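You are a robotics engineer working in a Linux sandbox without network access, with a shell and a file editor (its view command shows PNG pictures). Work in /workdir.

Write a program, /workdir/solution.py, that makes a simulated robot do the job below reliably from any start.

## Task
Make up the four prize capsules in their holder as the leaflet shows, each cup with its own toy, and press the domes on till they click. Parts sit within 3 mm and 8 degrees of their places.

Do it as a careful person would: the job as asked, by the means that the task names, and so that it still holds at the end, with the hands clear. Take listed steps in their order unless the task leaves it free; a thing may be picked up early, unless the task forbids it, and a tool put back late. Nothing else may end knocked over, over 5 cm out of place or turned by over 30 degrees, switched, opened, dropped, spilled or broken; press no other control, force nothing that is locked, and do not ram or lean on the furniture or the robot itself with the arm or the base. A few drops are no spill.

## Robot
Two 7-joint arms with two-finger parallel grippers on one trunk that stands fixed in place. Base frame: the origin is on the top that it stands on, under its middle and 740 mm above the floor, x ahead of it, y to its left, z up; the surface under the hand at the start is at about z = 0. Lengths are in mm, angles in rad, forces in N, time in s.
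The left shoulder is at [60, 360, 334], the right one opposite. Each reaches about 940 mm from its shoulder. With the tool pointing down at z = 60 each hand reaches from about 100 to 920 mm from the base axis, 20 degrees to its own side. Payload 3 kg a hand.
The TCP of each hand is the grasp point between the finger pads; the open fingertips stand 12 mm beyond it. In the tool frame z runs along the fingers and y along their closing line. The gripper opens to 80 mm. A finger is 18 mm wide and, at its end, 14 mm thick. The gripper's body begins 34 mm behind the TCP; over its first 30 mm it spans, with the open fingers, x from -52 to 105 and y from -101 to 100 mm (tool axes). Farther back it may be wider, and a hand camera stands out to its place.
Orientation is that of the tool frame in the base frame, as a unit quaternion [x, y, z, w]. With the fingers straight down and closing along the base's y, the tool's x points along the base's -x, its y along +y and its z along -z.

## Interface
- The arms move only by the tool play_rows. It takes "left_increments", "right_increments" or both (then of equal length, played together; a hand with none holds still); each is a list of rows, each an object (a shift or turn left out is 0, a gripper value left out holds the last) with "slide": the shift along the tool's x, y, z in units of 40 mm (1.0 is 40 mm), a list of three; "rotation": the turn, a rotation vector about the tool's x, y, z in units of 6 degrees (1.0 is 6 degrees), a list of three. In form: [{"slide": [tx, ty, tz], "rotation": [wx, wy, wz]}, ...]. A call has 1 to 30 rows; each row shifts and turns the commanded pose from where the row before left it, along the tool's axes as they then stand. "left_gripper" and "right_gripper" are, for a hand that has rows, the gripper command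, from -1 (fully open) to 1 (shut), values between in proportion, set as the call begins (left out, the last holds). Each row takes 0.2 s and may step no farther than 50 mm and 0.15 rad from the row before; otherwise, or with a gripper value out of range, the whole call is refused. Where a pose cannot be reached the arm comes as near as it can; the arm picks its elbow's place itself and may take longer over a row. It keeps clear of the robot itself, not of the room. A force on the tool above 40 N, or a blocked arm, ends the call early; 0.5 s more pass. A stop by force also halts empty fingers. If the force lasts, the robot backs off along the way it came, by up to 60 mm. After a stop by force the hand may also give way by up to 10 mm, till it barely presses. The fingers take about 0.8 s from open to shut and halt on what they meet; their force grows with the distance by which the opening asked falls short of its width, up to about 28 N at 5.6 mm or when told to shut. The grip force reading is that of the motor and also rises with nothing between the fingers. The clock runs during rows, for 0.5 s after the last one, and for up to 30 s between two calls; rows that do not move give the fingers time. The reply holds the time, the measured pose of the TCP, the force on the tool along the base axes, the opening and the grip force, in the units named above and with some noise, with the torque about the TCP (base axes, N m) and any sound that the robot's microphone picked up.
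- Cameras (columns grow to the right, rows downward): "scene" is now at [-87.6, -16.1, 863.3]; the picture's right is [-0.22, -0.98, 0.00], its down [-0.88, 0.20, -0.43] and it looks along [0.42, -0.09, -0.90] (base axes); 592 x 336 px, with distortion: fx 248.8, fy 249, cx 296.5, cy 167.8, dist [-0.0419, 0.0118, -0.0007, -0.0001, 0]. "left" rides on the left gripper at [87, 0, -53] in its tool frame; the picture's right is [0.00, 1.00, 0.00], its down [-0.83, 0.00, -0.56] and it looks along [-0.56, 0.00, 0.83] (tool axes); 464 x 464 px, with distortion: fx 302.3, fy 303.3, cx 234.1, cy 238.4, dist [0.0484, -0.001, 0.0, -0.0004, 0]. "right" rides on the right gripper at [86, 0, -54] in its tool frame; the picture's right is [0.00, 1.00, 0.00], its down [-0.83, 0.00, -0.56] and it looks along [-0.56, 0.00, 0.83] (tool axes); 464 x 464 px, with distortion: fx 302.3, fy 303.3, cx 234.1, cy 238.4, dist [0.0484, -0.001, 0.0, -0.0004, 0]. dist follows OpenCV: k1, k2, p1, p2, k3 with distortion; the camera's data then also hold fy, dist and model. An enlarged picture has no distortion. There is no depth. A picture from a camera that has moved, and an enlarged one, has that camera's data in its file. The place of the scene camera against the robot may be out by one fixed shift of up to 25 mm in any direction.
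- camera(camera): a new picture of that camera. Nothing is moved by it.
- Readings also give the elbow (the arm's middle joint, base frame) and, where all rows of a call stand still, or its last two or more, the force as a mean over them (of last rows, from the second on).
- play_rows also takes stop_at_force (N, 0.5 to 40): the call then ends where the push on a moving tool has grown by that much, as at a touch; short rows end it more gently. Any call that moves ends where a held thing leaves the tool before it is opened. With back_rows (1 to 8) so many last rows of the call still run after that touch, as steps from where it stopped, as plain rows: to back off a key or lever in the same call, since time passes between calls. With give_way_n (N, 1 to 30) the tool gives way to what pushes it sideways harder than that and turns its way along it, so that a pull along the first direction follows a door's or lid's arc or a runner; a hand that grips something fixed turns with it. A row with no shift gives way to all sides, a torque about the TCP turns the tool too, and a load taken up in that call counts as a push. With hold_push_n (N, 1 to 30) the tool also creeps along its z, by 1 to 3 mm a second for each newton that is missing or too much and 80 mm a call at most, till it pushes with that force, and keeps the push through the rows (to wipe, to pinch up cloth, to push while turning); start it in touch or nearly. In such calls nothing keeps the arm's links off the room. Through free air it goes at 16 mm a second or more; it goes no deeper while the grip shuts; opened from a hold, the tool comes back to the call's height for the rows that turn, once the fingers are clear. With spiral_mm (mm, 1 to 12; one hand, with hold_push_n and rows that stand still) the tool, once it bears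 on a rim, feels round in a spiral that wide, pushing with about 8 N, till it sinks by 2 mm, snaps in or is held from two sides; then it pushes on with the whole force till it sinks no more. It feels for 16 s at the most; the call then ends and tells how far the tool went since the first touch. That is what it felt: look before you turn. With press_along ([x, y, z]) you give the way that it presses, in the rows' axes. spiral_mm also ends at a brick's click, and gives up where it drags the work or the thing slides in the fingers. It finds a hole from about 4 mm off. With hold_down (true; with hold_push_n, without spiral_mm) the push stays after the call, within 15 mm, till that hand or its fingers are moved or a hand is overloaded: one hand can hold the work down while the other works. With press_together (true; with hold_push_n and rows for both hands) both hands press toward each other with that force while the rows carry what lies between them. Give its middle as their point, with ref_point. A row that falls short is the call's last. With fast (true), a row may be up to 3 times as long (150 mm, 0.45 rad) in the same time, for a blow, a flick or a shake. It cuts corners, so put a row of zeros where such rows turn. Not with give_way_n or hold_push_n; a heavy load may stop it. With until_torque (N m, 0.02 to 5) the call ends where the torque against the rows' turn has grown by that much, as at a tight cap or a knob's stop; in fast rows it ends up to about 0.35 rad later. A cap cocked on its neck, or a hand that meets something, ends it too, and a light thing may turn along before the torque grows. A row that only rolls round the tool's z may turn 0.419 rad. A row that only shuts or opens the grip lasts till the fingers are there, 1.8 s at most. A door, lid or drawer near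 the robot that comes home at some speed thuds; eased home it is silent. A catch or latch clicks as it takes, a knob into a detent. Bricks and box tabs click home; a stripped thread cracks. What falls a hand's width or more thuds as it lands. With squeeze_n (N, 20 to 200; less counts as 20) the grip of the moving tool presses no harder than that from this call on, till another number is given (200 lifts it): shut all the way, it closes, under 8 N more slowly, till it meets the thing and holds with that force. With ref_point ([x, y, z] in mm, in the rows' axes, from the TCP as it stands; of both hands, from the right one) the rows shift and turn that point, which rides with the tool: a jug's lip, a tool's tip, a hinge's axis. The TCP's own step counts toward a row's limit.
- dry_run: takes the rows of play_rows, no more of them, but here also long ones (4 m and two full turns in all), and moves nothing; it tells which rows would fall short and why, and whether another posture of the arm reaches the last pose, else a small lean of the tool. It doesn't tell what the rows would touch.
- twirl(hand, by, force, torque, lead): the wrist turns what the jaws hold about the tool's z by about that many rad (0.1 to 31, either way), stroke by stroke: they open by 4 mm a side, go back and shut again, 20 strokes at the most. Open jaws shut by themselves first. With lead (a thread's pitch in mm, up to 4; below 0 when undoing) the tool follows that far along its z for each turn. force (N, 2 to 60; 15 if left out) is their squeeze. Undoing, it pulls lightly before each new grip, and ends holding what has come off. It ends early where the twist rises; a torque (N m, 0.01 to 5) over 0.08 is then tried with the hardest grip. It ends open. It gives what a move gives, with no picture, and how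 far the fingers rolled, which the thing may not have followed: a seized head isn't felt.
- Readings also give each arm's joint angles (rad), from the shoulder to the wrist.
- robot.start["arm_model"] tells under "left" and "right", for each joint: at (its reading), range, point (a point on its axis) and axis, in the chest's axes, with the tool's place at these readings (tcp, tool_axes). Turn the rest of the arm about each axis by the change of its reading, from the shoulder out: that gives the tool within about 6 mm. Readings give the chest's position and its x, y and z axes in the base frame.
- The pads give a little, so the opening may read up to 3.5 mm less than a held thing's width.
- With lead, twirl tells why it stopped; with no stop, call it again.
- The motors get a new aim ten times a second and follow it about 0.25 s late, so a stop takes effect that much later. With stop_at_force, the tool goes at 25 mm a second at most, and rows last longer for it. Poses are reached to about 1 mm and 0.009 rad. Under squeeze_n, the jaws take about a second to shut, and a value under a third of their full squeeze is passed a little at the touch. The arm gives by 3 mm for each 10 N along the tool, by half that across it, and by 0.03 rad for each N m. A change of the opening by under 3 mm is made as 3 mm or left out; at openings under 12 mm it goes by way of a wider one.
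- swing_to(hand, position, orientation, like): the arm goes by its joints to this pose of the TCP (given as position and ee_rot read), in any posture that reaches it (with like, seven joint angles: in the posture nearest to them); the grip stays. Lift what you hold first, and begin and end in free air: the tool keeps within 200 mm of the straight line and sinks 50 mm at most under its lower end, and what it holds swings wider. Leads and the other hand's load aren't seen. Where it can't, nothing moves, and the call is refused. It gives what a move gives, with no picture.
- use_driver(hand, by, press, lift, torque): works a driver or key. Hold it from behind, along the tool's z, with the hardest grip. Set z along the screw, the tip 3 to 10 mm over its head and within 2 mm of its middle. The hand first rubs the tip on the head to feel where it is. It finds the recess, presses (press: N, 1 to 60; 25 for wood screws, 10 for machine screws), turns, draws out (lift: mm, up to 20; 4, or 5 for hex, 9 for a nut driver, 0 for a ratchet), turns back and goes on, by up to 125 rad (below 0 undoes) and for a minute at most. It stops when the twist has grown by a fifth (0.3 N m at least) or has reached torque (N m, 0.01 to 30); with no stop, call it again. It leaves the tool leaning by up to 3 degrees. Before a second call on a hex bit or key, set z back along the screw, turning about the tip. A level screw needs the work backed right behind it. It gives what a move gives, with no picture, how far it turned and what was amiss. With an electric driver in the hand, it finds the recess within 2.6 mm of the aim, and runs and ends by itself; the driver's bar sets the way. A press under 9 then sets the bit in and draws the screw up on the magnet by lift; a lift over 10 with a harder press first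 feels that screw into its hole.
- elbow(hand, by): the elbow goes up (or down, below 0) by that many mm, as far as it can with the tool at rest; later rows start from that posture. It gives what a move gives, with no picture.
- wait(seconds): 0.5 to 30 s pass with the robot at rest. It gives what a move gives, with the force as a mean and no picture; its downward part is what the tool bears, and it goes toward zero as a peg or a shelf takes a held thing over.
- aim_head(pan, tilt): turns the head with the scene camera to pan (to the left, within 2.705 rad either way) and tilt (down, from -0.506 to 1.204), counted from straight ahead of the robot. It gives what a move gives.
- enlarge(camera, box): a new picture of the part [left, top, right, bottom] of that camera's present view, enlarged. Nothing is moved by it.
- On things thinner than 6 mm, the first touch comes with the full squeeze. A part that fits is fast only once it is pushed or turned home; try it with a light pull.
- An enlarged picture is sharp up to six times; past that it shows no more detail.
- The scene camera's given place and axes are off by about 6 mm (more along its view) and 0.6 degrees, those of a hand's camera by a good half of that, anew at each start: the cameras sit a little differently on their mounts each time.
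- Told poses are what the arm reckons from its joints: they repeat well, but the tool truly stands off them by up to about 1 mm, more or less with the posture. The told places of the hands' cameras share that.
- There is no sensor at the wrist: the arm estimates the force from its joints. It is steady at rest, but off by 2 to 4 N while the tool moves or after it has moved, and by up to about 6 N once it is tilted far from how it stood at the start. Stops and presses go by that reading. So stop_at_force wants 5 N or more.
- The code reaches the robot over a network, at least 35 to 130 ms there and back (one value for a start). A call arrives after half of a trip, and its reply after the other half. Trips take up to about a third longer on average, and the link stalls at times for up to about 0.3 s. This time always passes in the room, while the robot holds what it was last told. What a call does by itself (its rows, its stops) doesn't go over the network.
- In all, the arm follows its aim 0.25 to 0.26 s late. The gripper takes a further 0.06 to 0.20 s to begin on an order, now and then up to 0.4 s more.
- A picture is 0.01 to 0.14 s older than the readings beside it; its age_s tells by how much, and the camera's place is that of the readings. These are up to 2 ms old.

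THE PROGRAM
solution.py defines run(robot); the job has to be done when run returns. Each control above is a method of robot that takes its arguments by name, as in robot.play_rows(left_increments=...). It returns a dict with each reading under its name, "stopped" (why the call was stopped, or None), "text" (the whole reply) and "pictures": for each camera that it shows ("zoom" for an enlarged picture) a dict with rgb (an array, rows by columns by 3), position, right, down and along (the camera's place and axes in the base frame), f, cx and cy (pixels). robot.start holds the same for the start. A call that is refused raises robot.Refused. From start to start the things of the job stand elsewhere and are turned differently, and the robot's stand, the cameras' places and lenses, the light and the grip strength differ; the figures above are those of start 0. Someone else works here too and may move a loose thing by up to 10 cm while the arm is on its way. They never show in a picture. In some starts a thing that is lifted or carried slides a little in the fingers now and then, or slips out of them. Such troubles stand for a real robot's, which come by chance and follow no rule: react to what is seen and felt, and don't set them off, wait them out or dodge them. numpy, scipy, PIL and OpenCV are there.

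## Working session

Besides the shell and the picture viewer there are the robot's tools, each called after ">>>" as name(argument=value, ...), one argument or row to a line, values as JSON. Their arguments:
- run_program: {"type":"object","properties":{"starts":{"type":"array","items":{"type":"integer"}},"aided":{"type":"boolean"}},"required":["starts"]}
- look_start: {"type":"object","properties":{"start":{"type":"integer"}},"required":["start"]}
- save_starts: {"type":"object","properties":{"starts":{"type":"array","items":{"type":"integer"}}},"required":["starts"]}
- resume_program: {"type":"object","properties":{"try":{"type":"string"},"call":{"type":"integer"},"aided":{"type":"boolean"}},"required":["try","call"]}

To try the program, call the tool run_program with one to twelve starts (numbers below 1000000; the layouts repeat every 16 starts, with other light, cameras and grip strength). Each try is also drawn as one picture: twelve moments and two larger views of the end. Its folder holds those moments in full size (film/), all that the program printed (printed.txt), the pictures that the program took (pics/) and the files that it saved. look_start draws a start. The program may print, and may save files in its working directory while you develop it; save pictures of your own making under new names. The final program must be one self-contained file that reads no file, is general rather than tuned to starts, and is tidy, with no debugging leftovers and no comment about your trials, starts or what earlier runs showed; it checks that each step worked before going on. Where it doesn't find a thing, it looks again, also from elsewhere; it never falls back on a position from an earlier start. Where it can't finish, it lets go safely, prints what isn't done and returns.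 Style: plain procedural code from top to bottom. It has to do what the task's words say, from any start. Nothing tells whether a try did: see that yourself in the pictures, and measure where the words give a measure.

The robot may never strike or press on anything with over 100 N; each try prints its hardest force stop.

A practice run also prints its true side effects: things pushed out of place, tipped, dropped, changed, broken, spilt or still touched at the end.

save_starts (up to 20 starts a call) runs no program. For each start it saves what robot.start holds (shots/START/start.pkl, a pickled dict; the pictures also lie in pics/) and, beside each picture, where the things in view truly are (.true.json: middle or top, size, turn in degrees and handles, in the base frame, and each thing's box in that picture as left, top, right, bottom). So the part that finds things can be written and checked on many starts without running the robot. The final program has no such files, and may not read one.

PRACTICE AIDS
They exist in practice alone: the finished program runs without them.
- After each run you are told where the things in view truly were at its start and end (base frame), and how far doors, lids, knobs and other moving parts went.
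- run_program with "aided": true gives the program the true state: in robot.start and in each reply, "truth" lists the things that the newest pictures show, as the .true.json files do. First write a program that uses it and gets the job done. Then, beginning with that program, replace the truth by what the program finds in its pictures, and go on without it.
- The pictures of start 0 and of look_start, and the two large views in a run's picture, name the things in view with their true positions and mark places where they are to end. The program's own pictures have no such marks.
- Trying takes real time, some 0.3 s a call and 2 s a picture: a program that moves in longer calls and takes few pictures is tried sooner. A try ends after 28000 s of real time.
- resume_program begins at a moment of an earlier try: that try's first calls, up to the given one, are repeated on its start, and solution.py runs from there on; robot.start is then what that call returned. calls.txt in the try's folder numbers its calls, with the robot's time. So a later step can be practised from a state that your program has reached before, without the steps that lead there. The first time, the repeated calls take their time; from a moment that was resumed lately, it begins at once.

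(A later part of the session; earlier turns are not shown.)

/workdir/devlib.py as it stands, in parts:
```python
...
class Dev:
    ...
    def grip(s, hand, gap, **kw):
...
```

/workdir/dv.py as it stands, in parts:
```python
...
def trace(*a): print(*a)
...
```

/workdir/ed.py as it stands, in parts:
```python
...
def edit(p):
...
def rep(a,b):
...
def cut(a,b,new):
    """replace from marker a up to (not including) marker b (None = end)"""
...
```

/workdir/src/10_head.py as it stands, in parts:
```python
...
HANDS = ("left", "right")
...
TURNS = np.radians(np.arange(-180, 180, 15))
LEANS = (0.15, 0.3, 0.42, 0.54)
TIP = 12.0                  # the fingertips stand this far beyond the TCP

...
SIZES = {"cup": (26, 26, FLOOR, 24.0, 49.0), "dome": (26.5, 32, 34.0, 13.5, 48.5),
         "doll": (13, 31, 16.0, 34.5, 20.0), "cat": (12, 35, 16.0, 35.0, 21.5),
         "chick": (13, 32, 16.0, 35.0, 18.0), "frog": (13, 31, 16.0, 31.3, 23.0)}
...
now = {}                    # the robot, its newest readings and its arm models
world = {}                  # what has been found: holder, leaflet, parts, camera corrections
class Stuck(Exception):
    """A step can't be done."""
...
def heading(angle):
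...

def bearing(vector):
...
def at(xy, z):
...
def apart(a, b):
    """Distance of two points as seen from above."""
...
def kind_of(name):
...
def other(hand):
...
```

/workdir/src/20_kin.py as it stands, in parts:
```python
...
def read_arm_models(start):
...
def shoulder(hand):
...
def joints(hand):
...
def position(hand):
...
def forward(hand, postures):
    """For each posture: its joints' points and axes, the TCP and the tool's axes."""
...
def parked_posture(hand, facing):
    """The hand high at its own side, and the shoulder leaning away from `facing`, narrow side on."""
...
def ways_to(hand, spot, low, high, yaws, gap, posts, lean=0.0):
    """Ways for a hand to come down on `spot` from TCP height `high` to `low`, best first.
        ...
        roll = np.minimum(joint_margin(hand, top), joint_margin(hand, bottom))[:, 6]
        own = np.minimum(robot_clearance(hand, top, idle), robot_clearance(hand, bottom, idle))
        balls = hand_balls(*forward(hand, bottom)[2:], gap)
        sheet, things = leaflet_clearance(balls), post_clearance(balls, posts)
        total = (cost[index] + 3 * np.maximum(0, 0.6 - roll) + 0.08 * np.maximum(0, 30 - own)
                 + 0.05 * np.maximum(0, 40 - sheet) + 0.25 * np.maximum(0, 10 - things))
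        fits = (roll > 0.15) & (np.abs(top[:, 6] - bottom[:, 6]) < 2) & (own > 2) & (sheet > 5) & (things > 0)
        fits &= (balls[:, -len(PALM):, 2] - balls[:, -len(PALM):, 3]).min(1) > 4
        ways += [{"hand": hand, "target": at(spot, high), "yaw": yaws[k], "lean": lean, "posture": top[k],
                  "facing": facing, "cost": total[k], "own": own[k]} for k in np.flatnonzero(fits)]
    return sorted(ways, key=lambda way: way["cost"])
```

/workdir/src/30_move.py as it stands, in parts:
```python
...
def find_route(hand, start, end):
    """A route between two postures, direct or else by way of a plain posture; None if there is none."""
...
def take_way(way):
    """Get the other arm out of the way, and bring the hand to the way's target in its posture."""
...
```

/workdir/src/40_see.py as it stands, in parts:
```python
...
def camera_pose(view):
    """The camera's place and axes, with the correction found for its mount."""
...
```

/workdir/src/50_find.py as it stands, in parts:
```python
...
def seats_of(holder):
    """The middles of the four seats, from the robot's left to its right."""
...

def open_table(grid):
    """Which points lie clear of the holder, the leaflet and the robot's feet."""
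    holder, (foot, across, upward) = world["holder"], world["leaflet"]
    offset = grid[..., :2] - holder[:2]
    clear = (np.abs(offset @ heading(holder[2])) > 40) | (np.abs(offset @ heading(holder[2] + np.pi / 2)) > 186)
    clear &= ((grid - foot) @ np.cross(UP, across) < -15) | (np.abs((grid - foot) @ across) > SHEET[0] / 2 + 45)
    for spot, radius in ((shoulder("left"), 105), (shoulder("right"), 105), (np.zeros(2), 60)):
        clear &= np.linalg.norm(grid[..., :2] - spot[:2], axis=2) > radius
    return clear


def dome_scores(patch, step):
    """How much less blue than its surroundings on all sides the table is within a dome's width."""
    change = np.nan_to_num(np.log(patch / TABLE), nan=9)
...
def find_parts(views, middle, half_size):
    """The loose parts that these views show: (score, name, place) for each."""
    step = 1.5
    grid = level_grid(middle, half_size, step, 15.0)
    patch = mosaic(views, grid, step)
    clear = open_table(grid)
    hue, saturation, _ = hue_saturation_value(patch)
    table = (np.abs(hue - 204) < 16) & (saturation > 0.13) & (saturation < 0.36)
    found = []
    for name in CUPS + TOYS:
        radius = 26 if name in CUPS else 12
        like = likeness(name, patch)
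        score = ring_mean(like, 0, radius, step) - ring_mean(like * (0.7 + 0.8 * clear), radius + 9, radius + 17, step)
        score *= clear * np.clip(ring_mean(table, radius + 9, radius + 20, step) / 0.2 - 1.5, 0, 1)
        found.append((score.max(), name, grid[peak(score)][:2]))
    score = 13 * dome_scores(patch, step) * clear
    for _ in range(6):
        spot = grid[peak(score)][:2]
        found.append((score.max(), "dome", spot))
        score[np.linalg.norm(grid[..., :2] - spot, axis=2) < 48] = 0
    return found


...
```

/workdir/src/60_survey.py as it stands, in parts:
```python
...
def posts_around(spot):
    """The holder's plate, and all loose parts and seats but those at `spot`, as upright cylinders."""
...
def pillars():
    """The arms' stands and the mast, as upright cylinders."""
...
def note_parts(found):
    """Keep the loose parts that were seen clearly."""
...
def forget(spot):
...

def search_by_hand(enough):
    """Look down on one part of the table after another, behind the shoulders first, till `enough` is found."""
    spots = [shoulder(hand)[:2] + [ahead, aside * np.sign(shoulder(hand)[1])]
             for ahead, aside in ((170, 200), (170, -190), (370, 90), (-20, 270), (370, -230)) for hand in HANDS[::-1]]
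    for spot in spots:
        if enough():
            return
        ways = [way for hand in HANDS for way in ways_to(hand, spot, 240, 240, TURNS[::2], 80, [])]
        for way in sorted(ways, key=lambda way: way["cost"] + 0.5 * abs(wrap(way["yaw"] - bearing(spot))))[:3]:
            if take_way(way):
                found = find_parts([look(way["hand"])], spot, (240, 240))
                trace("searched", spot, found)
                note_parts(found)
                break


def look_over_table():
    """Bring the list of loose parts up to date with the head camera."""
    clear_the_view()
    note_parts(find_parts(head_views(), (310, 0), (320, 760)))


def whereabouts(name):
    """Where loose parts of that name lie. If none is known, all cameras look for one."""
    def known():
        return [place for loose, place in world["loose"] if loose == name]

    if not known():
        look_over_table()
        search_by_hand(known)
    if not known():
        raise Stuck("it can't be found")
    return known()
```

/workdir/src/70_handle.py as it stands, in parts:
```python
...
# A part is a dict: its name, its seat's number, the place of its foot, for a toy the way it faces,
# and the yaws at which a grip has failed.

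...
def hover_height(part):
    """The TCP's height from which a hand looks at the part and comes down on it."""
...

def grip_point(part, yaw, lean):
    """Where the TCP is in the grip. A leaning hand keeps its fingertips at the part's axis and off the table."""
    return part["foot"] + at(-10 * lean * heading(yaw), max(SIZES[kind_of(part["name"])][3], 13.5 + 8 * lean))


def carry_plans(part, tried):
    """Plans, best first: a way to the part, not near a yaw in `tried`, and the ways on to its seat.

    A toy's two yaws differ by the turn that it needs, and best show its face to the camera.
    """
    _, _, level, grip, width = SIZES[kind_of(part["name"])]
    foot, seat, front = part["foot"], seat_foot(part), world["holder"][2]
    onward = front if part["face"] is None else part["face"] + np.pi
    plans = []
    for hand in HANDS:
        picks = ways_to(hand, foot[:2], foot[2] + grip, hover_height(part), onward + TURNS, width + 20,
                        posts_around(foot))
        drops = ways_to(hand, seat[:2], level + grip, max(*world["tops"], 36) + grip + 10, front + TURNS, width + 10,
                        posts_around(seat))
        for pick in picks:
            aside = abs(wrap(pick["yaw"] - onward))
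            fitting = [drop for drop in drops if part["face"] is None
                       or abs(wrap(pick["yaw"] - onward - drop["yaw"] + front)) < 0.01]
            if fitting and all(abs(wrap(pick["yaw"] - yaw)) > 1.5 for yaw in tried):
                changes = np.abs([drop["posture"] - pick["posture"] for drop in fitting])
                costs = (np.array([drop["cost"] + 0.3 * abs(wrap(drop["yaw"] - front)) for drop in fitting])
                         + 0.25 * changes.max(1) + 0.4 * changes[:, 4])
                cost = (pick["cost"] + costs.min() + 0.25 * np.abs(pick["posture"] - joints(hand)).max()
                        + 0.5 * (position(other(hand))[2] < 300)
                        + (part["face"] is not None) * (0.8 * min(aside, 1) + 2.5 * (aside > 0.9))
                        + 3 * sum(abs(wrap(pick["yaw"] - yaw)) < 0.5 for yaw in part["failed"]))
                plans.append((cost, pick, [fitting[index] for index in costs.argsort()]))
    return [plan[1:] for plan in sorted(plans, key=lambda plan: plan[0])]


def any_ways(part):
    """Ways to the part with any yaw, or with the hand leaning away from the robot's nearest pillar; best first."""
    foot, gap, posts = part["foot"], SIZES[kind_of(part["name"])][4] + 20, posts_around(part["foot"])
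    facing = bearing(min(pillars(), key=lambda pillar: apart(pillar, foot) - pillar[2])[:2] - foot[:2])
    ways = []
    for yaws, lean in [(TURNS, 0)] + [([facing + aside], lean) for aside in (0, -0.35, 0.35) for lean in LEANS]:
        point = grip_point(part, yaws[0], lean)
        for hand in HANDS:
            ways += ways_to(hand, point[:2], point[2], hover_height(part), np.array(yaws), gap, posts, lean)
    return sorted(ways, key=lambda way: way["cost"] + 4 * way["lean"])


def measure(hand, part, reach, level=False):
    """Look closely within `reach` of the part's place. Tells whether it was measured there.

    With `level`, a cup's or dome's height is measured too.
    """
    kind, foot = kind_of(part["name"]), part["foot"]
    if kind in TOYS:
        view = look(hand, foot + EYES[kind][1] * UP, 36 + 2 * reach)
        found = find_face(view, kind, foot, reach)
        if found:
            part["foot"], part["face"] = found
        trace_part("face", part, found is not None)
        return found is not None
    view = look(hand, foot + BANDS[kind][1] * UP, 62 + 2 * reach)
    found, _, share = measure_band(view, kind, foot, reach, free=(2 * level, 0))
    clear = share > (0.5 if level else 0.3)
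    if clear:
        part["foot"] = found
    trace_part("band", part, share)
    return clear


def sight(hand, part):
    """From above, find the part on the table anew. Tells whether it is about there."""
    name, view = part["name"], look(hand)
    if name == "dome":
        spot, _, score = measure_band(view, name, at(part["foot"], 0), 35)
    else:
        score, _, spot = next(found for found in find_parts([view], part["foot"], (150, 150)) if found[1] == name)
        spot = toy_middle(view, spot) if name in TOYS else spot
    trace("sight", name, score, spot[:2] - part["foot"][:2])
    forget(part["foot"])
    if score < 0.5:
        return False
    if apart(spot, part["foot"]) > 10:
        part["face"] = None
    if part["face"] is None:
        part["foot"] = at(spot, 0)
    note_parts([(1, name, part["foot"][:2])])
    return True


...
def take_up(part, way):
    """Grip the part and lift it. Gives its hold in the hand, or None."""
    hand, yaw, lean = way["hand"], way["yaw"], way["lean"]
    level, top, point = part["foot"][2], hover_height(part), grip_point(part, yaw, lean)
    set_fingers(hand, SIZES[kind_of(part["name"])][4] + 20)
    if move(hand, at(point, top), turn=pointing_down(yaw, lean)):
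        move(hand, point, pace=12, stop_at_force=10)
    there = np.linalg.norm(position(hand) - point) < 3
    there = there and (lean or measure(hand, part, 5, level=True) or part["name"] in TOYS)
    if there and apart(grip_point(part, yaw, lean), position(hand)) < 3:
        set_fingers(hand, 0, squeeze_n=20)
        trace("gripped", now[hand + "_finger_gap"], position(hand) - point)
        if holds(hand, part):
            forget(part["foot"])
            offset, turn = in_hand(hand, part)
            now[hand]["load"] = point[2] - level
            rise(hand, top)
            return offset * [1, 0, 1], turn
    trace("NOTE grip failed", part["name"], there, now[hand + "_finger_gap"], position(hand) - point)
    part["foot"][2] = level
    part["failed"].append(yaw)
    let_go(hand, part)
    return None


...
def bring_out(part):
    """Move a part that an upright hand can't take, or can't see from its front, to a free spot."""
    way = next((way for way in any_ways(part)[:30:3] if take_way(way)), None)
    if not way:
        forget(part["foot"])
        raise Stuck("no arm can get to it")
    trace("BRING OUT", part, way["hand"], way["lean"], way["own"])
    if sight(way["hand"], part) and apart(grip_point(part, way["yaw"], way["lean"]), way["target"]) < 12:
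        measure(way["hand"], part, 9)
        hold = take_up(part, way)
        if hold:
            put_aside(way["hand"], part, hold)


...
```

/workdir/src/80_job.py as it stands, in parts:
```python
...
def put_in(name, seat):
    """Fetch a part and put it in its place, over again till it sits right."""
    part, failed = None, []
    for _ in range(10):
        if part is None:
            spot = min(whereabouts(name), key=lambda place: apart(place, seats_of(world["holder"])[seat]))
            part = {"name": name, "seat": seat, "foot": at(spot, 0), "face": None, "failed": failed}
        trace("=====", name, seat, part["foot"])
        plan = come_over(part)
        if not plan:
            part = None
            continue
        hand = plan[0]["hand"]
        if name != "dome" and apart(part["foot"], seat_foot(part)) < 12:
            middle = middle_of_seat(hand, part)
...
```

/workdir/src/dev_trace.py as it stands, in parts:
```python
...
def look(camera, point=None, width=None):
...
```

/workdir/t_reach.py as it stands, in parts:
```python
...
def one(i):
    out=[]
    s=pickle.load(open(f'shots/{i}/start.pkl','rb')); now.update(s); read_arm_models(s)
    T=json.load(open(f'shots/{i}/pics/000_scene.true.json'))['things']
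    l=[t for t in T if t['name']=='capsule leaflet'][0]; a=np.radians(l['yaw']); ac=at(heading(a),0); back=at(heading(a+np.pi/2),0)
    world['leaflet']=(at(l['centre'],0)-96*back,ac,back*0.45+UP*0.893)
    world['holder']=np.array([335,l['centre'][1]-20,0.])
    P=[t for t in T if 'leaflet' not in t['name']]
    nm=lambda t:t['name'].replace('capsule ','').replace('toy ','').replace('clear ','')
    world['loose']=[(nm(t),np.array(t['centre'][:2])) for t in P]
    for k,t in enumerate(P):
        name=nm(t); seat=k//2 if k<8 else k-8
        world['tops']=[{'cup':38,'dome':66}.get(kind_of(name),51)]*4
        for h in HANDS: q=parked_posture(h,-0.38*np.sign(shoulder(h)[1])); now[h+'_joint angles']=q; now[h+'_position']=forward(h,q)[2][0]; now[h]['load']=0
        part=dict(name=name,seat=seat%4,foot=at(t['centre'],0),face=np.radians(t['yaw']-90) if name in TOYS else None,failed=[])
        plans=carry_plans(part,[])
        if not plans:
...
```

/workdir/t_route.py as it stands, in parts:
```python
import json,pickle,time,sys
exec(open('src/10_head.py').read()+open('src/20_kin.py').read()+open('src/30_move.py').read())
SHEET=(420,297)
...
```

View /workdir/tmp.png

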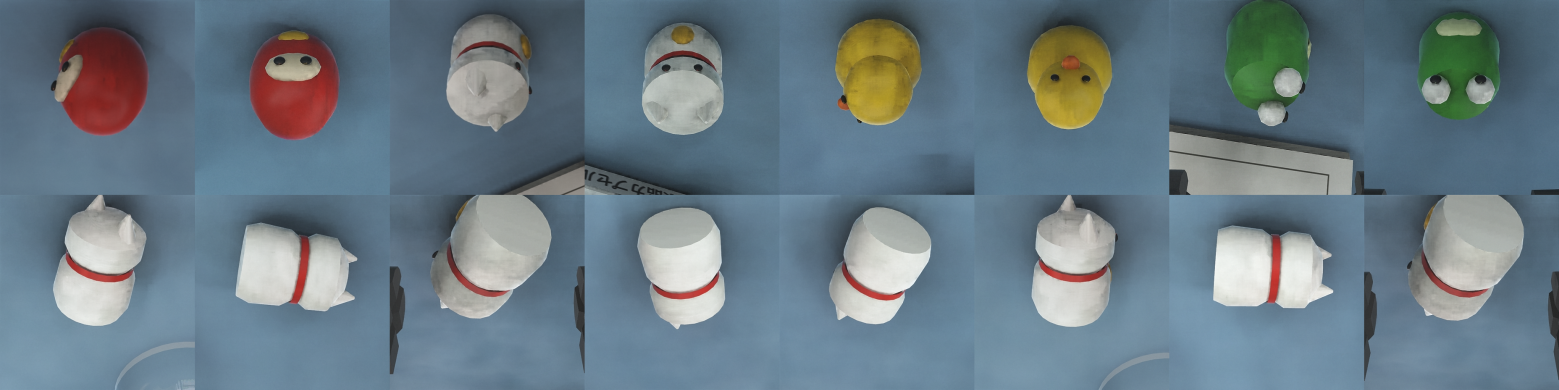

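```bash
cd /workdir && cat ed.py && cat > p.py <<'E'
from ed import *
edit('src/10_head.py')
rep("LEANS = (0.15, 0.3, 0.42, 0.54)\n", "LEANS = ((0.15, 2), (0.3, 3), (0.42, 4), (0.54, 5), (0.42, 10), (0.42, 16))    # with how far the TCP stays short\n")
edit('src/50_find.py')
rep('''def open_table(grid):
    """Which points lie clear of the holder, the leaflet and the robot's feet."""''','''def open_table(grid, eye):
    """Which points lie clear of the holder, the leaflet and the robot's feet, and not behind a seat from `eye`."""''')
rep('''        clear &= np.linalg.norm(grid[..., :2] - spot[:2], axis=2) > radius
''','''        clear &= np.linalg.norm(grid[..., :2] - spot[:2], axis=2) > radius
    for seat, top in zip(seats_of(holder), world["tops"]):
        for level in range(20, int(top), 14):
            passing = grid + (eye - grid) * (level - grid[..., 2:]) / (eye[2] - grid[..., 2:])
            clear &= np.linalg.norm(passing[..., :2] - seat, axis=2) > 40
''')
rep("clear = open_table(grid)","clear = open_table(grid, camera_pose(views[0])[0])")
edit('src/60_survey.py')
cut('def search_by_hand','def look_over_table','''def look_by_hand(spot):
    """Note the loose parts round `spot` as a hand's camera shows them from above."""
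    ways = [way for hand in HANDS for yaw in TURNS[::2, None]
            for way in ways_to(hand, spot - 110 * heading(yaw[0]), 240, 240, yaw, 80, [])]
    ways.sort(key=lambda way: way["cost"] + 0.2 * np.abs(way["posture"] - joints(way["hand"])).max())
    way = next((way for way in ways[:12:3] if take_way(way)), None)
    if way:
        found = find_parts([look(way["hand"])], spot, (210, 210))
        trace("searched", spot, [(round(float(s), 2), n, p) for s, n, p in found if s > 0.4])
        note_parts(found)


def search_by_hand(enough):
    """Look at one part of the table after another, behind the shoulders first, till `enough` is found."""
    for ahead, aside in ((100, 180), (150, -190), (370, 90), (-60, 250), (380, -230), (340, 330)):
        for hand in HANDS[::-1]:
            if enough():
                return
            look_by_hand(shoulder(hand)[:2] + [ahead, aside * np.sign(shoulder(hand)[1])])


''')
rep('''    """Where loose parts of that name lie. If none is known, all cameras look for one."""
    def known():
        return [place for loose, place in world["loose"] if loose == name]
''','''    """Where loose parts of that name lie, but for the `shunned` spots. If none is known, all cameras look for one."""
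    def known():
        return [place for loose, place in world["loose"]
                if loose == name and all(apart(place, spot) > 22 for spot in shunned)]
''')
rep("def whereabouts(name):","def whereabouts(name, shunned):")
rep('''raise Stuck("it can't be found")''','''raise Stuck("no arm can get to it" if shunned else "it can't be found")''')
edit('src/70_handle.py')
rep('''# and the yaws at which a grip has failed.''','''# the yaws at which a grip has failed, and the spots to which no arm has found a way.''')
cut('def grip_point','def carry_plans','''def grip_point(part, yaw, lean=0.0, short=0.0):
    """Where the TCP is in the grip. A leaning hand keeps its fingertips off the table."""
    return part["foot"] + at(-short * heading(yaw), max(SIZES[kind_of(part["name"])][3], 13.5 + 8 * lean))


''')
cut('def any_ways','def measure(','''def any_ways(part):
    """Ways to the part with any yaw, or with the hand leaning away from the robot's nearest pillar; best first."""
    foot, posts, (radius, _, _, _, width) = part["foot"], posts_around(part["foot"]), SIZES[kind_of(part["name"])]
    facing = bearing(min(pillars(), key=lambda pillar: apart(pillar, foot) - pillar[2])[:2] - foot[:2])
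    stances = [(np.array([facing + aside]), lean, short) for aside in (0, -0.35, 0.35) for lean, short in LEANS]
    ways = []
    for yaws, lean, short in [(TURNS, 0, 0)] + [stance for stance in stances if stance[2] < radius]:
        point = grip_point(part, yaws[0], lean, short)
        ways += [dict(way, short=short) for hand in HANDS
                 for way in ways_to(hand, point[:2], point[2], hover_height(part), yaws, width + 20, posts, lean)]
    return sorted(ways, key=lambda way: way["cost"] + 3 * way["lean"] + 0.15 * way["short"])


''')
rep('''    hand, yaw, lean = way["hand"], way["yaw"], way["lean"]
    level, top, point = part["foot"][2], hover_height(part), grip_point(part, yaw, lean)''','''    hand, yaw, lean = way["hand"], way["yaw"], way["lean"]
    level, top, point = part["foot"][2], hover_height(part), grip_point(part, yaw, lean, way["short"])''')
rep("apart(grip_point(part, yaw, lean), position(hand)) < 3",'apart(grip_point(part, yaw, lean, way["short"]), position(hand)) < 3')
rep('''        forget(part["foot"])
        raise Stuck("no arm can get to it")
''','''        trace("NOTE no way", part["foot"])
        part["shunned"].append(part["foot"])
        return
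''')
rep('''    trace("BRING OUT", part, way["hand"], way["lean"], way["own"])
    if sight(way["hand"], part) and apart(grip_point(part, way["yaw"], way["lean"]), way["target"]) < 12:''','''    trace("BRING OUT", part, way["hand"], way["lean"], way["short"], way["own"], part["foot"])
    planned = part["foot"]
    if sight(way["hand"], part) and apart(part["foot"], planned) < 12:''')
edit('src/20_kin.py')
rep('''"lean": lean, "posture": top[k],
                  "facing"''','''"lean": lean, "short": 0, "posture": top[k],
                  "facing"''')
edit('src/80_job.py')
rep("part, failed = None, []","part, failed, shunned = None, [], []")
rep("min(whereabouts(name), key","min(whereabouts(name, shunned), key")
rep('''"face": None, "failed": failed}''','''"face": None, "failed": failed,
                    "shunned": shunned}''')
edit(None)
E
python3 p.py && ./mk.sh && sed -i 's/failed=\[\])/failed=[],shunned=[])/' t_reach.py && cat > t_near2.py <<'E'
from dv import *
import dv
dv.trace=lambda *a:None
s=pickle.load(open('shots/8/start.pkl','rb')); now.update(s); read_arm_models(s)
world.update(holder=np.array([335,0,0.]),loose=[],tops=[21]*4)
for h in HANDS: q=parked_posture(h,-0.38*np.sign(shoulder(h)[1])); now[h+'_joint angles']=q; now[h+'_position']=forward(h,q)[2][0]
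for name,foot in [('dome',(182,-385)),('dome',(130,-475)),('dome',(135,-504)),('dome',(136,-604)),('dome',(100,-480)),('chick',(188,-503))]:
    part=dict(name=name,seat=3,foot=at(foot,0),face=None,failed=[],shunned=[])
    t0=time.time(); P=carry_plans(part,[]); W=[p[0] for p in P[:24:3]] or any_ways(part)[:30:3]
    out=[]
    for w in W[:3]:
        h=w['hand']; now[other(h)+'_joint angles']=parked_posture(other(h),w['facing'])
        r=find_route(h,joints(h),w['posture']); out.append((h[0],w['lean'],w['short'],r and len(r)))
    print(name,foot,len(P),out,W[0]['posture'],round(time.time()-t0,1))
E
python3 t_near2.py
```

```text
path=None; s=None
def edit(p):
    global s,path
    if path: open(path,'w').write(s)
    path=p; s=open(p).read() if p else None
def rep(a,b):
    global s
    assert s.count(a)==1,(s.count(a),a)
    s=s.replace(a,b)
def cut(a,b,new):
    """replace from marker a up to (not including) marker b (None = end)"""
    global s
    i=s.index(a); j=len(s) if b is None else s.index(b,i+1)
    s=s[:i]+new+s[j:]
import atexit; 
dome (182, -385) 0 [('r', 0.42, 10, 2), ('r', 0.42, 10, 2), ('r', 0.42, 16, 2)] [-0.05  0.42 -0.43  2.73 -2.7  -0.49 -0.36] 1.5
dome (130, -475) 0 [('r', 0.42, 4, 2), ('r', 0.42, 4, 2), ('r', 0.42, 10, 2)] [-0.86  0.42 -0.42  2.72 -2.7  -0.5  -0.35] 1.3
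dome (135, -504) 16 [('r', 0.0, 0, 2), ('r', 0.0, 0, 2), ('r', 0.0, 0, 3)] [-0.86  0.12 -0.44  2.93 -2.7  -0.12 -0.17] 0.9
dome (136, -604) 125 [('r', 0.0, 0, 2), ('r', 0.0, 0, 2), ('r', 0.0, 0, 2)] [-1.7   0.29  0.61  2.67  2.5  -0.28 -0.49] 0.8
dome (100, -480) 0 [('r', 0.42, 10, 2), ('r', 0.42, 10, 3), ('r', 0.42, 16, 2)] [-1.09  0.42 -0.43  2.73 -2.7  -0.49 -0.36] 1.4
chick (188, -503) 44 [('r', 0.0, 0, 2), ('r', 0.0, 0, 2), ('r', 0.0, 0, 2)] [-0.01  0.12 -1.01  2.85 -2.7  -0.25 -1.17] 0.5
```

>>> run_program(
  starts=[8],
  aided=true,
)

```text
start 8: the program ran to its end; ended at 647 s after 450 calls; force stops 0; side effects: none; picture: runs/039_start8/film.png
truly, at the start (base frame, mm): pink capsule cup middle [146.0, 130.0, 13.0], turned 128.0 degrees; toy doll middle [427.0, -299.0, 16.0], turned -81.0 degrees; blue capsule cup middle [529.0, 77.0, 13.0], turned -110.0 degrees; toy cat middle [292.0, 79.0, 18.0], turned -73.0 degrees; orange capsule cup middle [144.0, 32.0, 13.0], turned 153.0 degrees; toy chick middle [240.0, -253.0, 16.0], turned 96.0 degrees; purple capsule cup middle [393.0, -8.0, 13.0], turned 168.0 degrees; clear capsule dome middle [416.0, -388.0, 16.0], turned 153.0 degrees; clear capsule dome middle [467.0, -677.0, 16.0], turned -97.0 degrees; capsule leaflet middle [609.0, -202.0, 133.0], turned -78.0 degrees
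truly, at the end (base frame, mm): pink capsule cup middle [341.0, -110.0, 25.0], turned 52.0 degrees; toy doll middle [341.0, -110.0, 32.0], turned -92.0 degrees; blue capsule cup middle [340.0, -190.0, 25.0], turned -95.0 degrees; toy cat middle [340.0, -190.0, 34.0], turned -91.0 degrees; orange capsule cup middle [341.0, -270.0, 25.0], turned 153.0 degrees; toy chick middle [340.0, -270.0, 32.0], turned -91.0 degrees; purple capsule cup middle [339.0, -350.0, 25.0], turned 123.0 degrees; toy frog middle [340.0, -350.0, 31.0], turned -90.0 degrees; clear capsule dome middle [341.0, -110.0, 50.0], turned 168.0 degrees; clear capsule dome middle [340.0, -190.0, 50.0], turned -51.0 degrees; clear capsule dome middle [341.0, -270.0, 50.0], turned -21.0 degrees; clear capsule dome middle [339.0, -350.0, 50.0], turned 17.0 degrees
```

```bash
cd /workdir && python3 sm.py 039; grep -E "searched|sight dome" runs/039_start8/trace.txt | sed 's/array//g' | cut -c1-260
```

```text
## runs/039_start8 
[227] SET RIGHT cat 0.77 [ 1.3  -0.26  0.  ] 78.67  <cat 1 >
[341] SET RIGHT frog 1.99 [5.39 1.17 0.  ] -77.74  <frog 3 >
[417] BRING dome 1  right 0.42 10 3.73 [ 184.04 -376.48    0.  ]
[560] BRING dome 3  left 0.3 3 3.84 [ 199. -342.    0.]
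[584] STOPPED play_rows  9 (left hand):   <dome 3 >
[586] STOPPED play_rows  4 (left hand):   <dome 3 >
cup 0.4 dol 0.4/-1 dom 0.4 | cup 0.3 cat 0.3/-1 dom 0.3 | cup 1.5 chi 0.6/-1 dom 1.5 | cup 0.2 fro 0.9/0 dom 0.2 [646]
[59] searched [ 160.04 -539.98] [(0.45, 'cat', ([ 184.04, -377.98])), (0.83, 'frog', ([ 248.54, -512.98])), (1.49, 'dome', ([ 134.54, -602.98])), (1.2, 'dome', ([ 184.04, -376.48]))]
[370] sight dome 0.82 [ 3.83 -1.84]
[417] sight dome 0.76 [-1.89 -8.9 ]
[442] sight dome 0.86 [ 1.56 -1.76]
[497] sight dome 0.79 [-0.51  7.76]
[560] sight dome 0.88 [ 1.11 -3.27]
[597] sight dome 0.76 [4.91 1.35]
```

>>> run_program(
  starts=[19,4,5,9,10,11,12,13,15],
  aided=true,
)

```text
start 19: the program ran to its end; ended at 612 s after 427 calls; force stops 0; side effects: none; picture: runs/040_start19/film.png
truly, at the start (base frame, mm): pink capsule cup middle [180.0, -80.0, 13.0], turned -157.0 degrees; toy doll middle [229.0, 125.0, 16.0], turned 54.0 degrees; blue capsule cup middle [310.0, 155.0, 13.0], turned -140.0 degrees; toy cat middle [235.0, -264.0, 18.0], turned -169.0 degrees; orange capsule cup middle [314.0, 339.0, 13.0], turned 96.0 degrees; purple capsule cup middle [444.0, -117.0, 13.0], turned 71.0 degrees; toy frog middle [93.0, 215.0, 15.0], turned -27.0 degrees; clear capsule dome middle [447.0, -353.0, 16.0], turned 132.0 degrees; clear capsule dome middle [273.0, -200.0, 16.0], turned -87.0 degrees; clear capsule dome middle [447.0, -255.0, 16.0], turned -158.0 degrees; capsule leaflet middle [632.0, -41.0, 133.0], turned -95.0 degrees
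truly, at the end (base frame, mm): pink capsule cup middle [341.0, -10.0, 25.0], turned -128.0 degrees; toy doll middle [341.0, -10.0, 32.0], turned -91.0 degrees; blue capsule cup middle [340.0, -90.0, 25.0], turned -125.0 degrees; toy cat middle [341.0, -91.0, 34.0], turned -89.0 degrees; orange capsule cup middle [340.0, -170.0, 25.0], turned 142.0 degrees; toy chick middle [340.0, -170.0, 32.0], turned -90.0 degrees; purple capsule cup middle [340.0, -250.0, 25.0], turned 56.0 degrees; toy frog middle [340.0, -249.0, 31.0], turned -90.0 degrees; clear capsule dome middle [340.0, -170.0, 50.0], turned 147.0 degrees; clear capsule dome middle [341.0, -10.0, 50.0], turned -57.0 degrees; clear capsule dome middle [340.0, -90.0, 50.0], turned 127.0 degrees; clear capsule dome middle [340.0, -250.0, 50.0], turned -159.0 degrees

start 4: the program ran to its end; ended at 579 s after 405 calls; force stops 0; side effects: none; picture: runs/040_start4/film.png
truly, at the start (base frame, mm): pink capsule cup middle [472.0, 117.0, 13.0], turned -42.0 degrees; toy doll middle [256.0, -126.0, 16.0], turned -85.0 degrees; blue capsule cup middle [175.0, 4.0, 13.0], turned -136.0 degrees; toy cat middle [269.0, -25.0, 18.0], turned -21.0 degrees; orange capsule cup middle [429.0, -102.0, 13.0], turned 145.0 degrees; purple capsule cup middle [175.0, 261.0, 13.0], turned -96.0 degrees; toy frog middle [239.0, -208.0, 15.0], turned -13.0 degrees; clear capsule dome middle [277.0, -377.0, 16.0], turned -28.0 degrees; clear capsule dome middle [438.0, -273.0, 16.0], turned 34.0 degrees; clear capsule dome middle [173.0, -101.0, 16.0], turned -152.0 degrees; clear capsule dome middle [377.0, -432.0, 16.0], turned -120.0 degrees; capsule leaflet middle [624.0, -155.0, 133.0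], turned -96.0 degrees; gift box leaflet middle [901.0, 230.0, 133.0], turned 90.0 degrees
truly, at the end (base frame, mm): pink capsule cup middle [340.0, -10.0, 25.0], turned -93.0 degrees; toy doll middle [342.0, -10.0, 32.0], turned -91.0 degrees; blue capsule cup middle [340.0, -90.0, 25.0], turned -136.0 degrees; toy cat middle [341.0, -89.0, 34.0], turned -90.0 degrees; orange capsule cup middle [340.0, -169.0, 25.0], turned 145.0 degrees; toy chick middle [339.0, -169.0, 32.0], turned -91.0 degrees; purple capsule cup middle [340.0, -250.0, 25.0], turned 129.0 degrees; toy frog middle [341.0, -250.0, 31.0], turned -91.0 degrees; clear capsule dome middle [340.0, -169.0, 50.0], turned -13.0 degrees; clear capsule dome middle [340.0, -90.0, 50.0], turned 33.0 degrees; clear capsule dome middle [340.0, -10.0, 50.0], turned -153.0 degrees; clear capsule dome middle [340.0, -250.0, 50.0], turned -90.0 degrees

start 5: the program ran to its end; ended at 590 s after 404 calls; force stops 0; side effects: none; picture: runs/040_start5/film.png
truly, at the start (base frame, mm): pink capsule cup middle [217.0, 192.0, 13.0], turned -25.0 degrees; toy doll middle [441.0, -195.0, 16.0], turned 13.0 degrees; blue capsule cup middle [428.0, 73.0, 13.0], turned -120.0 degrees; toy cat middle [130.0, -204.0, 18.0], turned -153.0 degrees; orange capsule cup middle [318.0, 124.0, 13.0], turned -47.0 degrees; toy chick middle [194.0, -335.0, 16.0], turned 66.0 degrees; purple capsule cup middle [248.0, -148.0, 13.0], turned -75.0 degrees; toy frog middle [439.0, -41.0, 15.0], turned -47.0 degrees; clear capsule dome middle [433.0, -486.0, 16.0], turned 76.0 degrees; clear capsule dome middle [244.0, -263.0, 16.0], turned -140.0 degrees; clear capsule dome middle [442.0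, -336.0, 16.0], turned -108.0 degrees; capsule leaflet middle [621.0, -170.0, 133.0], turned -98.0 degrees
truly, at the end (base frame, mm): pink capsule cup middle [340.0, -110.0, 25.0], turned -85.0 degrees; toy doll middle [340.0, -110.0, 32.0], turned -90.0 degrees; blue capsule cup middle [340.0, -190.0, 25.0], turned -120.0 degrees; toy cat middle [340.0, -190.0, 34.0], turned -88.0 degrees; orange capsule cup middle [341.0, -270.0, 25.0], turned -17.0 degrees; toy chick middle [339.0, -269.0, 32.0], turned -91.0 degrees; purple capsule cup middle [341.0, -350.0, 25.0], turned -75.0 degrees; toy frog middle [341.0, -350.0, 31.0], turned -91.0 degrees; clear capsule dome middle [341.0, -350.0, 50.0], turned -101.0 degrees; clear capsule dome middle [341.0, -270.0, 50.0], turned 121.0 degrees; clear capsule dome middle [340.0, -110.0, 50.0], turned -155.0 degrees; clear capsule dome middle [340.0, -190.0, 50.0], turned -109.0 degrees

start 9: the program ran to its end; ended at 1503 s after 965 calls; force stops 0; side effects: none; picture: runs/040_start9/film.png
truly, at the start (base frame, mm): pink capsule cup middle [436.0, 61.0, 13.0], turned 119.0 degrees; toy doll middle [87.0, 92.0, 16.0], turned 72.0 degrees; blue capsule cup middle [304.0, 311.0, 13.0], turned -158.0 degrees; toy cat middle [140.0, 227.0, 18.0], turned 57.0 degrees; orange capsule cup middle [211.0, 64.0, 13.0], turned -5.0 degrees; toy chick middle [273.0, -109.0, 16.0], turned -46.0 degrees; purple capsule cup middle [219.0, 150.0, 13.0], turned -95.0 degrees; toy frog middle [185.0, -166.0, 15.0], turned 89.0 degrees; clear capsule dome middle [430.0, -20.0, 16.0], turned -80.0 degrees; clear capsule dome middle [311.0, -425.0, 16.0], turned 156.0 degrees; clear capsule dome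 middle [434.0, -104.0, 16.0], turned 5.0 degrees; clear capsule dome middle [323.0, -295.0, 16.0], turned 140.0 degrees; capsule leaflet middle [600.0, -58.0, 133.0], turned -90.0 degrees; gift box leaflet middle [901.0, 330.0, 133.0], turned 90.0 degrees
truly, at the end (base frame, mm): pink capsule cup middle [340.0, 90.0, 25.0], turned 119.0 degrees; toy doll middle [340.0, 89.0, 32.0], turned -90.0 degrees; blue capsule cup middle [340.0, 10.0, 25.0], turned -128.0 degrees; toy cat middle [341.0, 9.0, 34.0], turned -91.0 degrees; orange capsule cup middle [340.0, -70.0, 25.0], turned -20.0 degrees; toy chick middle [273.0, -109.0, 16.0], turned -46.0 degrees; purple capsule cup middle [340.0, -150.0, 25.0], turned -111.0 degrees; toy frog middle [340.0, -150.0, 31.0], turned -90.0 degrees; clear capsule dome middle [340.0, 90.0, 50.0], turned -79.0 degrees; clear capsule dome middle [311.0, -425.0, 16.0], turned 156.0 degrees; clear capsule dome middle [340.0, 10.0, 50.0], turned 65.0 degrees; clear capsule dome middle [340.0, -150.0, 50.0], turned 169.0 degrees
Not done: capsule 3 from the left lacks its chick, dome. The chick: it doesn't get into its place.

start 10: the program ran to its end; ended at 655 s after 475 calls; force stops 0; side effects: none; picture: runs/040_start10/film.png
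truly, at the start (base frame, mm): pink capsule cup middle [257.0, 98.0, 13.0], turned -170.0 degrees; toy doll middle [469.0, -59.0, 16.0], turned -37.0 degrees; blue capsule cup middle [320.0, 425.0, 13.0], turned -54.0 degrees; toy cat middle [456.0, 64.0, 18.0], turned -99.0 degrees; orange capsule cup middle [436.0, 255.0, 13.0], turned 116.0 degrees; toy chick middle [422.0, -129.0, 16.0], turned -62.0 degrees; purple capsule cup middle [189.0, 218.0, 13.0], turned 127.0 degrees; toy frog middle [148.0, 38.0, 15.0], turned -135.0 degrees; clear capsule dome middle [425.0, -420.0, 16.0], turned 149.0 degrees; clear capsule dome middle [173.0, -211.0, 16.0], turned 71.0 degrees; clear capsule dome middle [267.0, -167.0, 16.0], turned -180.0 degrees; clear capsule dome middle [269.0, -301.0, 16.0], turned 69.0 degrees; capsule leaflet middle [623.0, -8.0, 133.0], turned -88.0 degrees
truly, at the end (base frame, mm): pink capsule cup middle [340.0, 90.0, 25.0], turned -170.0 degrees; toy doll middle [341.0, 90.0, 32.0], turned -90.0 degrees; blue capsule cup middle [339.0, 10.0, 25.0], turned 81.0 degrees; toy cat middle [339.0, 11.0, 34.0], turned -90.0 degrees; orange capsule cup middle [339.0, -70.0, 25.0], turned 102.0 degrees; toy chick middle [338.0, -70.0, 32.0], turned -91.0 degrees; purple capsule cup middle [340.0, -150.0, 25.0], turned 63.0 degrees; toy frog middle [341.0, -150.0, 31.0], turned -89.0 degrees; clear capsule dome middle [340.0, -150.0, 50.0], turned 165.0 degrees; clear capsule dome middle [339.0, 10.0, 50.0], turned 130.0 degrees; clear capsule dome middle [340.0, 90.0, 50.0], turned -150.0 degrees; clear capsule dome middle [339.0, -70.0, 50.0], turned 69.0 degrees

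start 11: the program ran to its end; ended at 530 s after 377 calls; force stops 0; side effects: none; picture: runs/040_start11/film.png
truly, at the start (base frame, mm): pink capsule cup middle [423.0, 281.0, 13.0], turned -76.0 degrees; toy doll middle [333.0, -154.0, 16.0], turned 162.0 degrees; blue capsule cup middle [433.0, 142.0, 13.0], turned -175.0 degrees; toy cat middle [473.0, 38.0, 18.0], turned -103.0 degrees; orange capsule cup middle [44.0, 148.0, 13.0], turned 172.0 degrees; toy chick middle [203.0, 173.0, 16.0], turned -58.0 degrees; purple capsule cup middle [511.0, 379.0, 13.0], turned 102.0 degrees; toy frog middle [450.0, -31.0, 15.0], turned -83.0 degrees; clear capsule dome middle [209.0, 58.0, 16.0], turned -41.0 degrees; clear capsule dome middle [256.0, -274.0, 16.0], turned 118.0 degrees; clear capsule dome middle [404.0, -189.0, 16.0], turned 42.0 degrees; clear capsule dome middle [117.0, -177.0, 16.0], turned 58.0 degrees; capsule leaflet middle [621.0, -46.0, 133.0], turned -95.0 degrees
truly, at the end (base frame, mm): pink capsule cup middle [340.0, 190.0, 25.0], turned -46.0 degrees; toy doll middle [341.0, 190.0, 32.0], turned -90.0 degrees; blue capsule cup middle [340.0, 110.0, 25.0], turned -160.0 degrees; toy cat middle [340.0, 110.0, 34.0], turned -91.0 degrees; orange capsule cup middle [340.0, 30.0, 25.0], turned 82.0 degrees; toy chick middle [340.0, 30.0, 32.0], turned -91.0 degrees; purple capsule cup middle [340.0, -50.0, 25.0], turned 88.0 degrees; toy frog middle [339.0, -50.0, 31.0], turned -90.0 degrees; clear capsule dome middle [340.0, 190.0, 50.0], turned -25.0 degrees; clear capsule dome middle [340.0, -50.0, 50.0], turned 177.0 degrees; clear capsule dome middle [340.0, 110.0, 50.0], turned 101.0 degrees;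 clear capsule dome middle [340.0, 30.0, 50.0], turned 118.0 degrees; dish cloth middle [551.0, -799.0, 41.0], its own corners [[393.0, -954.0, 41.0], [696.0, -957.0, 42.0], [704.0, -653.0, 41.0], [401.0, -651.0, 41.0]], 100% lying open

start 12: the program ran to its end; ended at 510 s after 369 calls; force stops 0; side effects: none; picture: runs/040_start12/film.png
truly, at the start (base frame, mm): pink capsule cup middle [241.0, 226.0, 13.0], turned -121.0 degrees; toy doll middle [253.0, -387.0, 16.0], turned 116.0 degrees; blue capsule cup middle [336.0, 318.0, 13.0], turned 21.0 degrees; toy cat middle [432.0, -223.0, 18.0], turned 48.0 degrees; orange capsule cup middle [435.0, 86.0, 13.0], turned 164.0 degrees; toy chick middle [264.0, -124.0, 16.0], turned -76.0 degrees; purple capsule cup middle [110.0, 47.0, 13.0], turned 175.0 degrees; toy frog middle [185.0, -26.0, 15.0], turned -153.0 degrees; clear capsule dome middle [455.0, -288.0, 16.0], turned 75.0 degrees; clear capsule dome middle [435.0, -114.0, 16.0], turned -67.0 degrees; clear capsule dome middle [160.0, -190.0, 16.0], turned 21.0 degrees; capsule leaflet middle [630.0, -213.0, 133.0], turned -91.0 degrees
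truly, at the end (base frame, mm): pink capsule cup middle [340.0, -10.0, 25.0], turned 180.0 degrees; toy doll middle [341.0, -11.0, 32.0], turned -91.0 degrees; blue capsule cup middle [340.0, -91.0, 25.0], turned 66.0 degrees; toy cat middle [340.0, -91.0, 34.0], turned -91.0 degrees; orange capsule cup middle [339.0, -170.0, 25.0], turned 165.0 degrees; toy chick middle [339.0, -169.0, 32.0], turned -91.0 degrees; purple capsule cup middle [341.0, -249.0, 25.0], turned -111.0 degrees; toy frog middle [339.0, -249.0, 31.0], turned -90.0 degrees; clear capsule dome middle [339.0, -170.0, 50.0], turned 14.0 degrees; clear capsule dome middle [341.0, -249.0, 50.0], turned -23.0 degrees; clear capsule dome middle [340.0, -10.0, 50.0], turned 52.0 degrees; clear capsule dome middle [340.0, -91.0, 50.0], turned 65.0 degrees

start 13: the program ran to its end; ended at 576 s after 403 calls; force stops 0; side effects: none; picture: runs/040_start13/film.png
truly, at the start (base frame, mm): pink capsule cup middle [81.0, 93.0, 13.0], turned -43.0 degrees; toy doll middle [318.0, -171.0, 16.0], turned 13.0 degrees; blue capsule cup middle [444.0, 70.0, 13.0], turned -176.0 degrees; toy cat middle [518.0, 377.0, 18.0], turned -159.0 degrees; orange capsule cup middle [433.0, 288.0, 13.0], turned 9.0 degrees; toy chick middle [408.0, 150.0, 16.0], turned -121.0 degrees; purple capsule cup middle [246.0, 430.0, 13.0], turned 5.0 degrees; toy frog middle [234.0, 263.0, 15.0], turned 78.0 degrees; clear capsule dome middle [425.0, -132.0, 16.0], turned -140.0 degrees; clear capsule dome middle [185.0, -147.0, 16.0], turned 89.0 degrees; clear capsule dome middle [153.0, -53.0, 16.0], turned 27.0 degrees; clear capsule dome middle [359.0, -323.0, 16.0], turned -132.0 degrees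; capsule leaflet middle [625.0, 97.0, 133.0], turned -83.0 degrees
truly, at the end (base frame, mm): pink capsule cup middle [340.0, 190.0, 25.0], turned 152.0 degrees; toy doll middle [340.0, 190.0, 32.0], turned -90.0 degrees; blue capsule cup middle [340.0, 110.0, 25.0], turned -162.0 degrees; toy cat middle [340.0, 109.0, 34.0], turned -91.0 degrees; orange capsule cup middle [341.0, 30.0, 25.0], turned 54.0 degrees; toy chick middle [340.0, 31.0, 32.0], turned -91.0 degrees; purple capsule cup middle [340.0, -50.0, 25.0], turned 140.0 degrees; toy frog middle [340.0, -51.0, 31.0], turned -92.0 degrees; clear capsule dome middle [340.0, 110.0, 50.0], turned -95.0 degrees; clear capsule dome middle [341.0, 30.0, 50.0], turned 135.0 degrees; clear capsule dome middle [340.0, 190.0, 50.0], turned 41.0 degrees; clear capsule dome middle [340.0, -50.0, 50.0], turned -72.0 degrees; dish cloth middle [551.0, -799.0, 41.0], its own corners [[392.0, -954.0, 41.0], [695.0, -957.0, 42.0], [703.0, -653.0, 41.0], [401.0, -651.0, 41.0]], 100% lying open

start 15: the program ran to its end; ended at 599 s after 433 calls; force stops 0; side effects: none; picture: runs/040_start15/film.png
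truly, at the start (base frame, mm): pink capsule cup middle [399.0, 330.0, 13.0], turned -4.0 degrees; toy doll middle [425.0, 107.0, 16.0], turned -68.0 degrees; blue capsule cup middle [92.0, 183.0, 13.0], turned 76.0 degrees; toy cat middle [397.0, 402.0, 18.0], turned -30.0 degrees; orange capsule cup middle [208.0, 142.0, 13.0], turned 81.0 degrees; toy chick middle [264.0, 35.0, 16.0], turned -99.0 degrees; purple capsule cup middle [189.0, 278.0, 13.0], turned 106.0 degrees; toy frog middle [438.0, 238.0, 15.0], turned 78.0 degrees; clear capsule dome middle [428.0, 5.0, 16.0], turned 66.0 degrees; clear capsule dome middle [251.0, -258.0, 16.0], turned -152.0 degrees; clear capsule dome middle [390.0, -211.0, 16.0], turned -116.0 degrees; clear capsule dome middle [248.0, -392.0, 16.0], turned -59.0 degrees; capsule leaflet middle [599.0, 13.0, 133.0], turned -91.0 degrees
truly, at the end (base frame, mm): pink capsule cup middle [340.0, 190.0, 25.0], turned -4.0 degrees; toy doll middle [341.0, 190.0, 32.0], turned -90.0 degrees; blue capsule cup middle [341.0, 110.0, 25.0], turned 47.0 degrees; toy cat middle [340.0, 110.0, 34.0], turned -91.0 degrees; orange capsule cup middle [340.0, 30.0, 25.0], turned 81.0 degrees; toy chick middle [340.0, 30.0, 32.0], turned -91.0 degrees; purple capsule cup middle [340.0, -49.0, 25.0], turned 154.0 degrees; toy frog middle [341.0, -49.0, 31.0], turned -90.0 degrees; clear capsule dome middle [340.0, 190.0, 50.0], turned 80.0 degrees; clear capsule dome middle [340.0, 30.0, 50.0], turned -99.0 degrees; clear capsule dome middle [341.0, 110.0, 50.0], turned -130.0 degrees; clear capsule dome middle [340.0, -49.0, 50.0], turned 150.0 degrees; dish cloth middle [551.0, -799.0, 41.0], its own corners [[393.0, -954.0, 41.0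], [696.0, -957.0, 42.0], [704.0, -653.0, 41.0], [401.0, -651.0, 41.0]], 100% lying open
```

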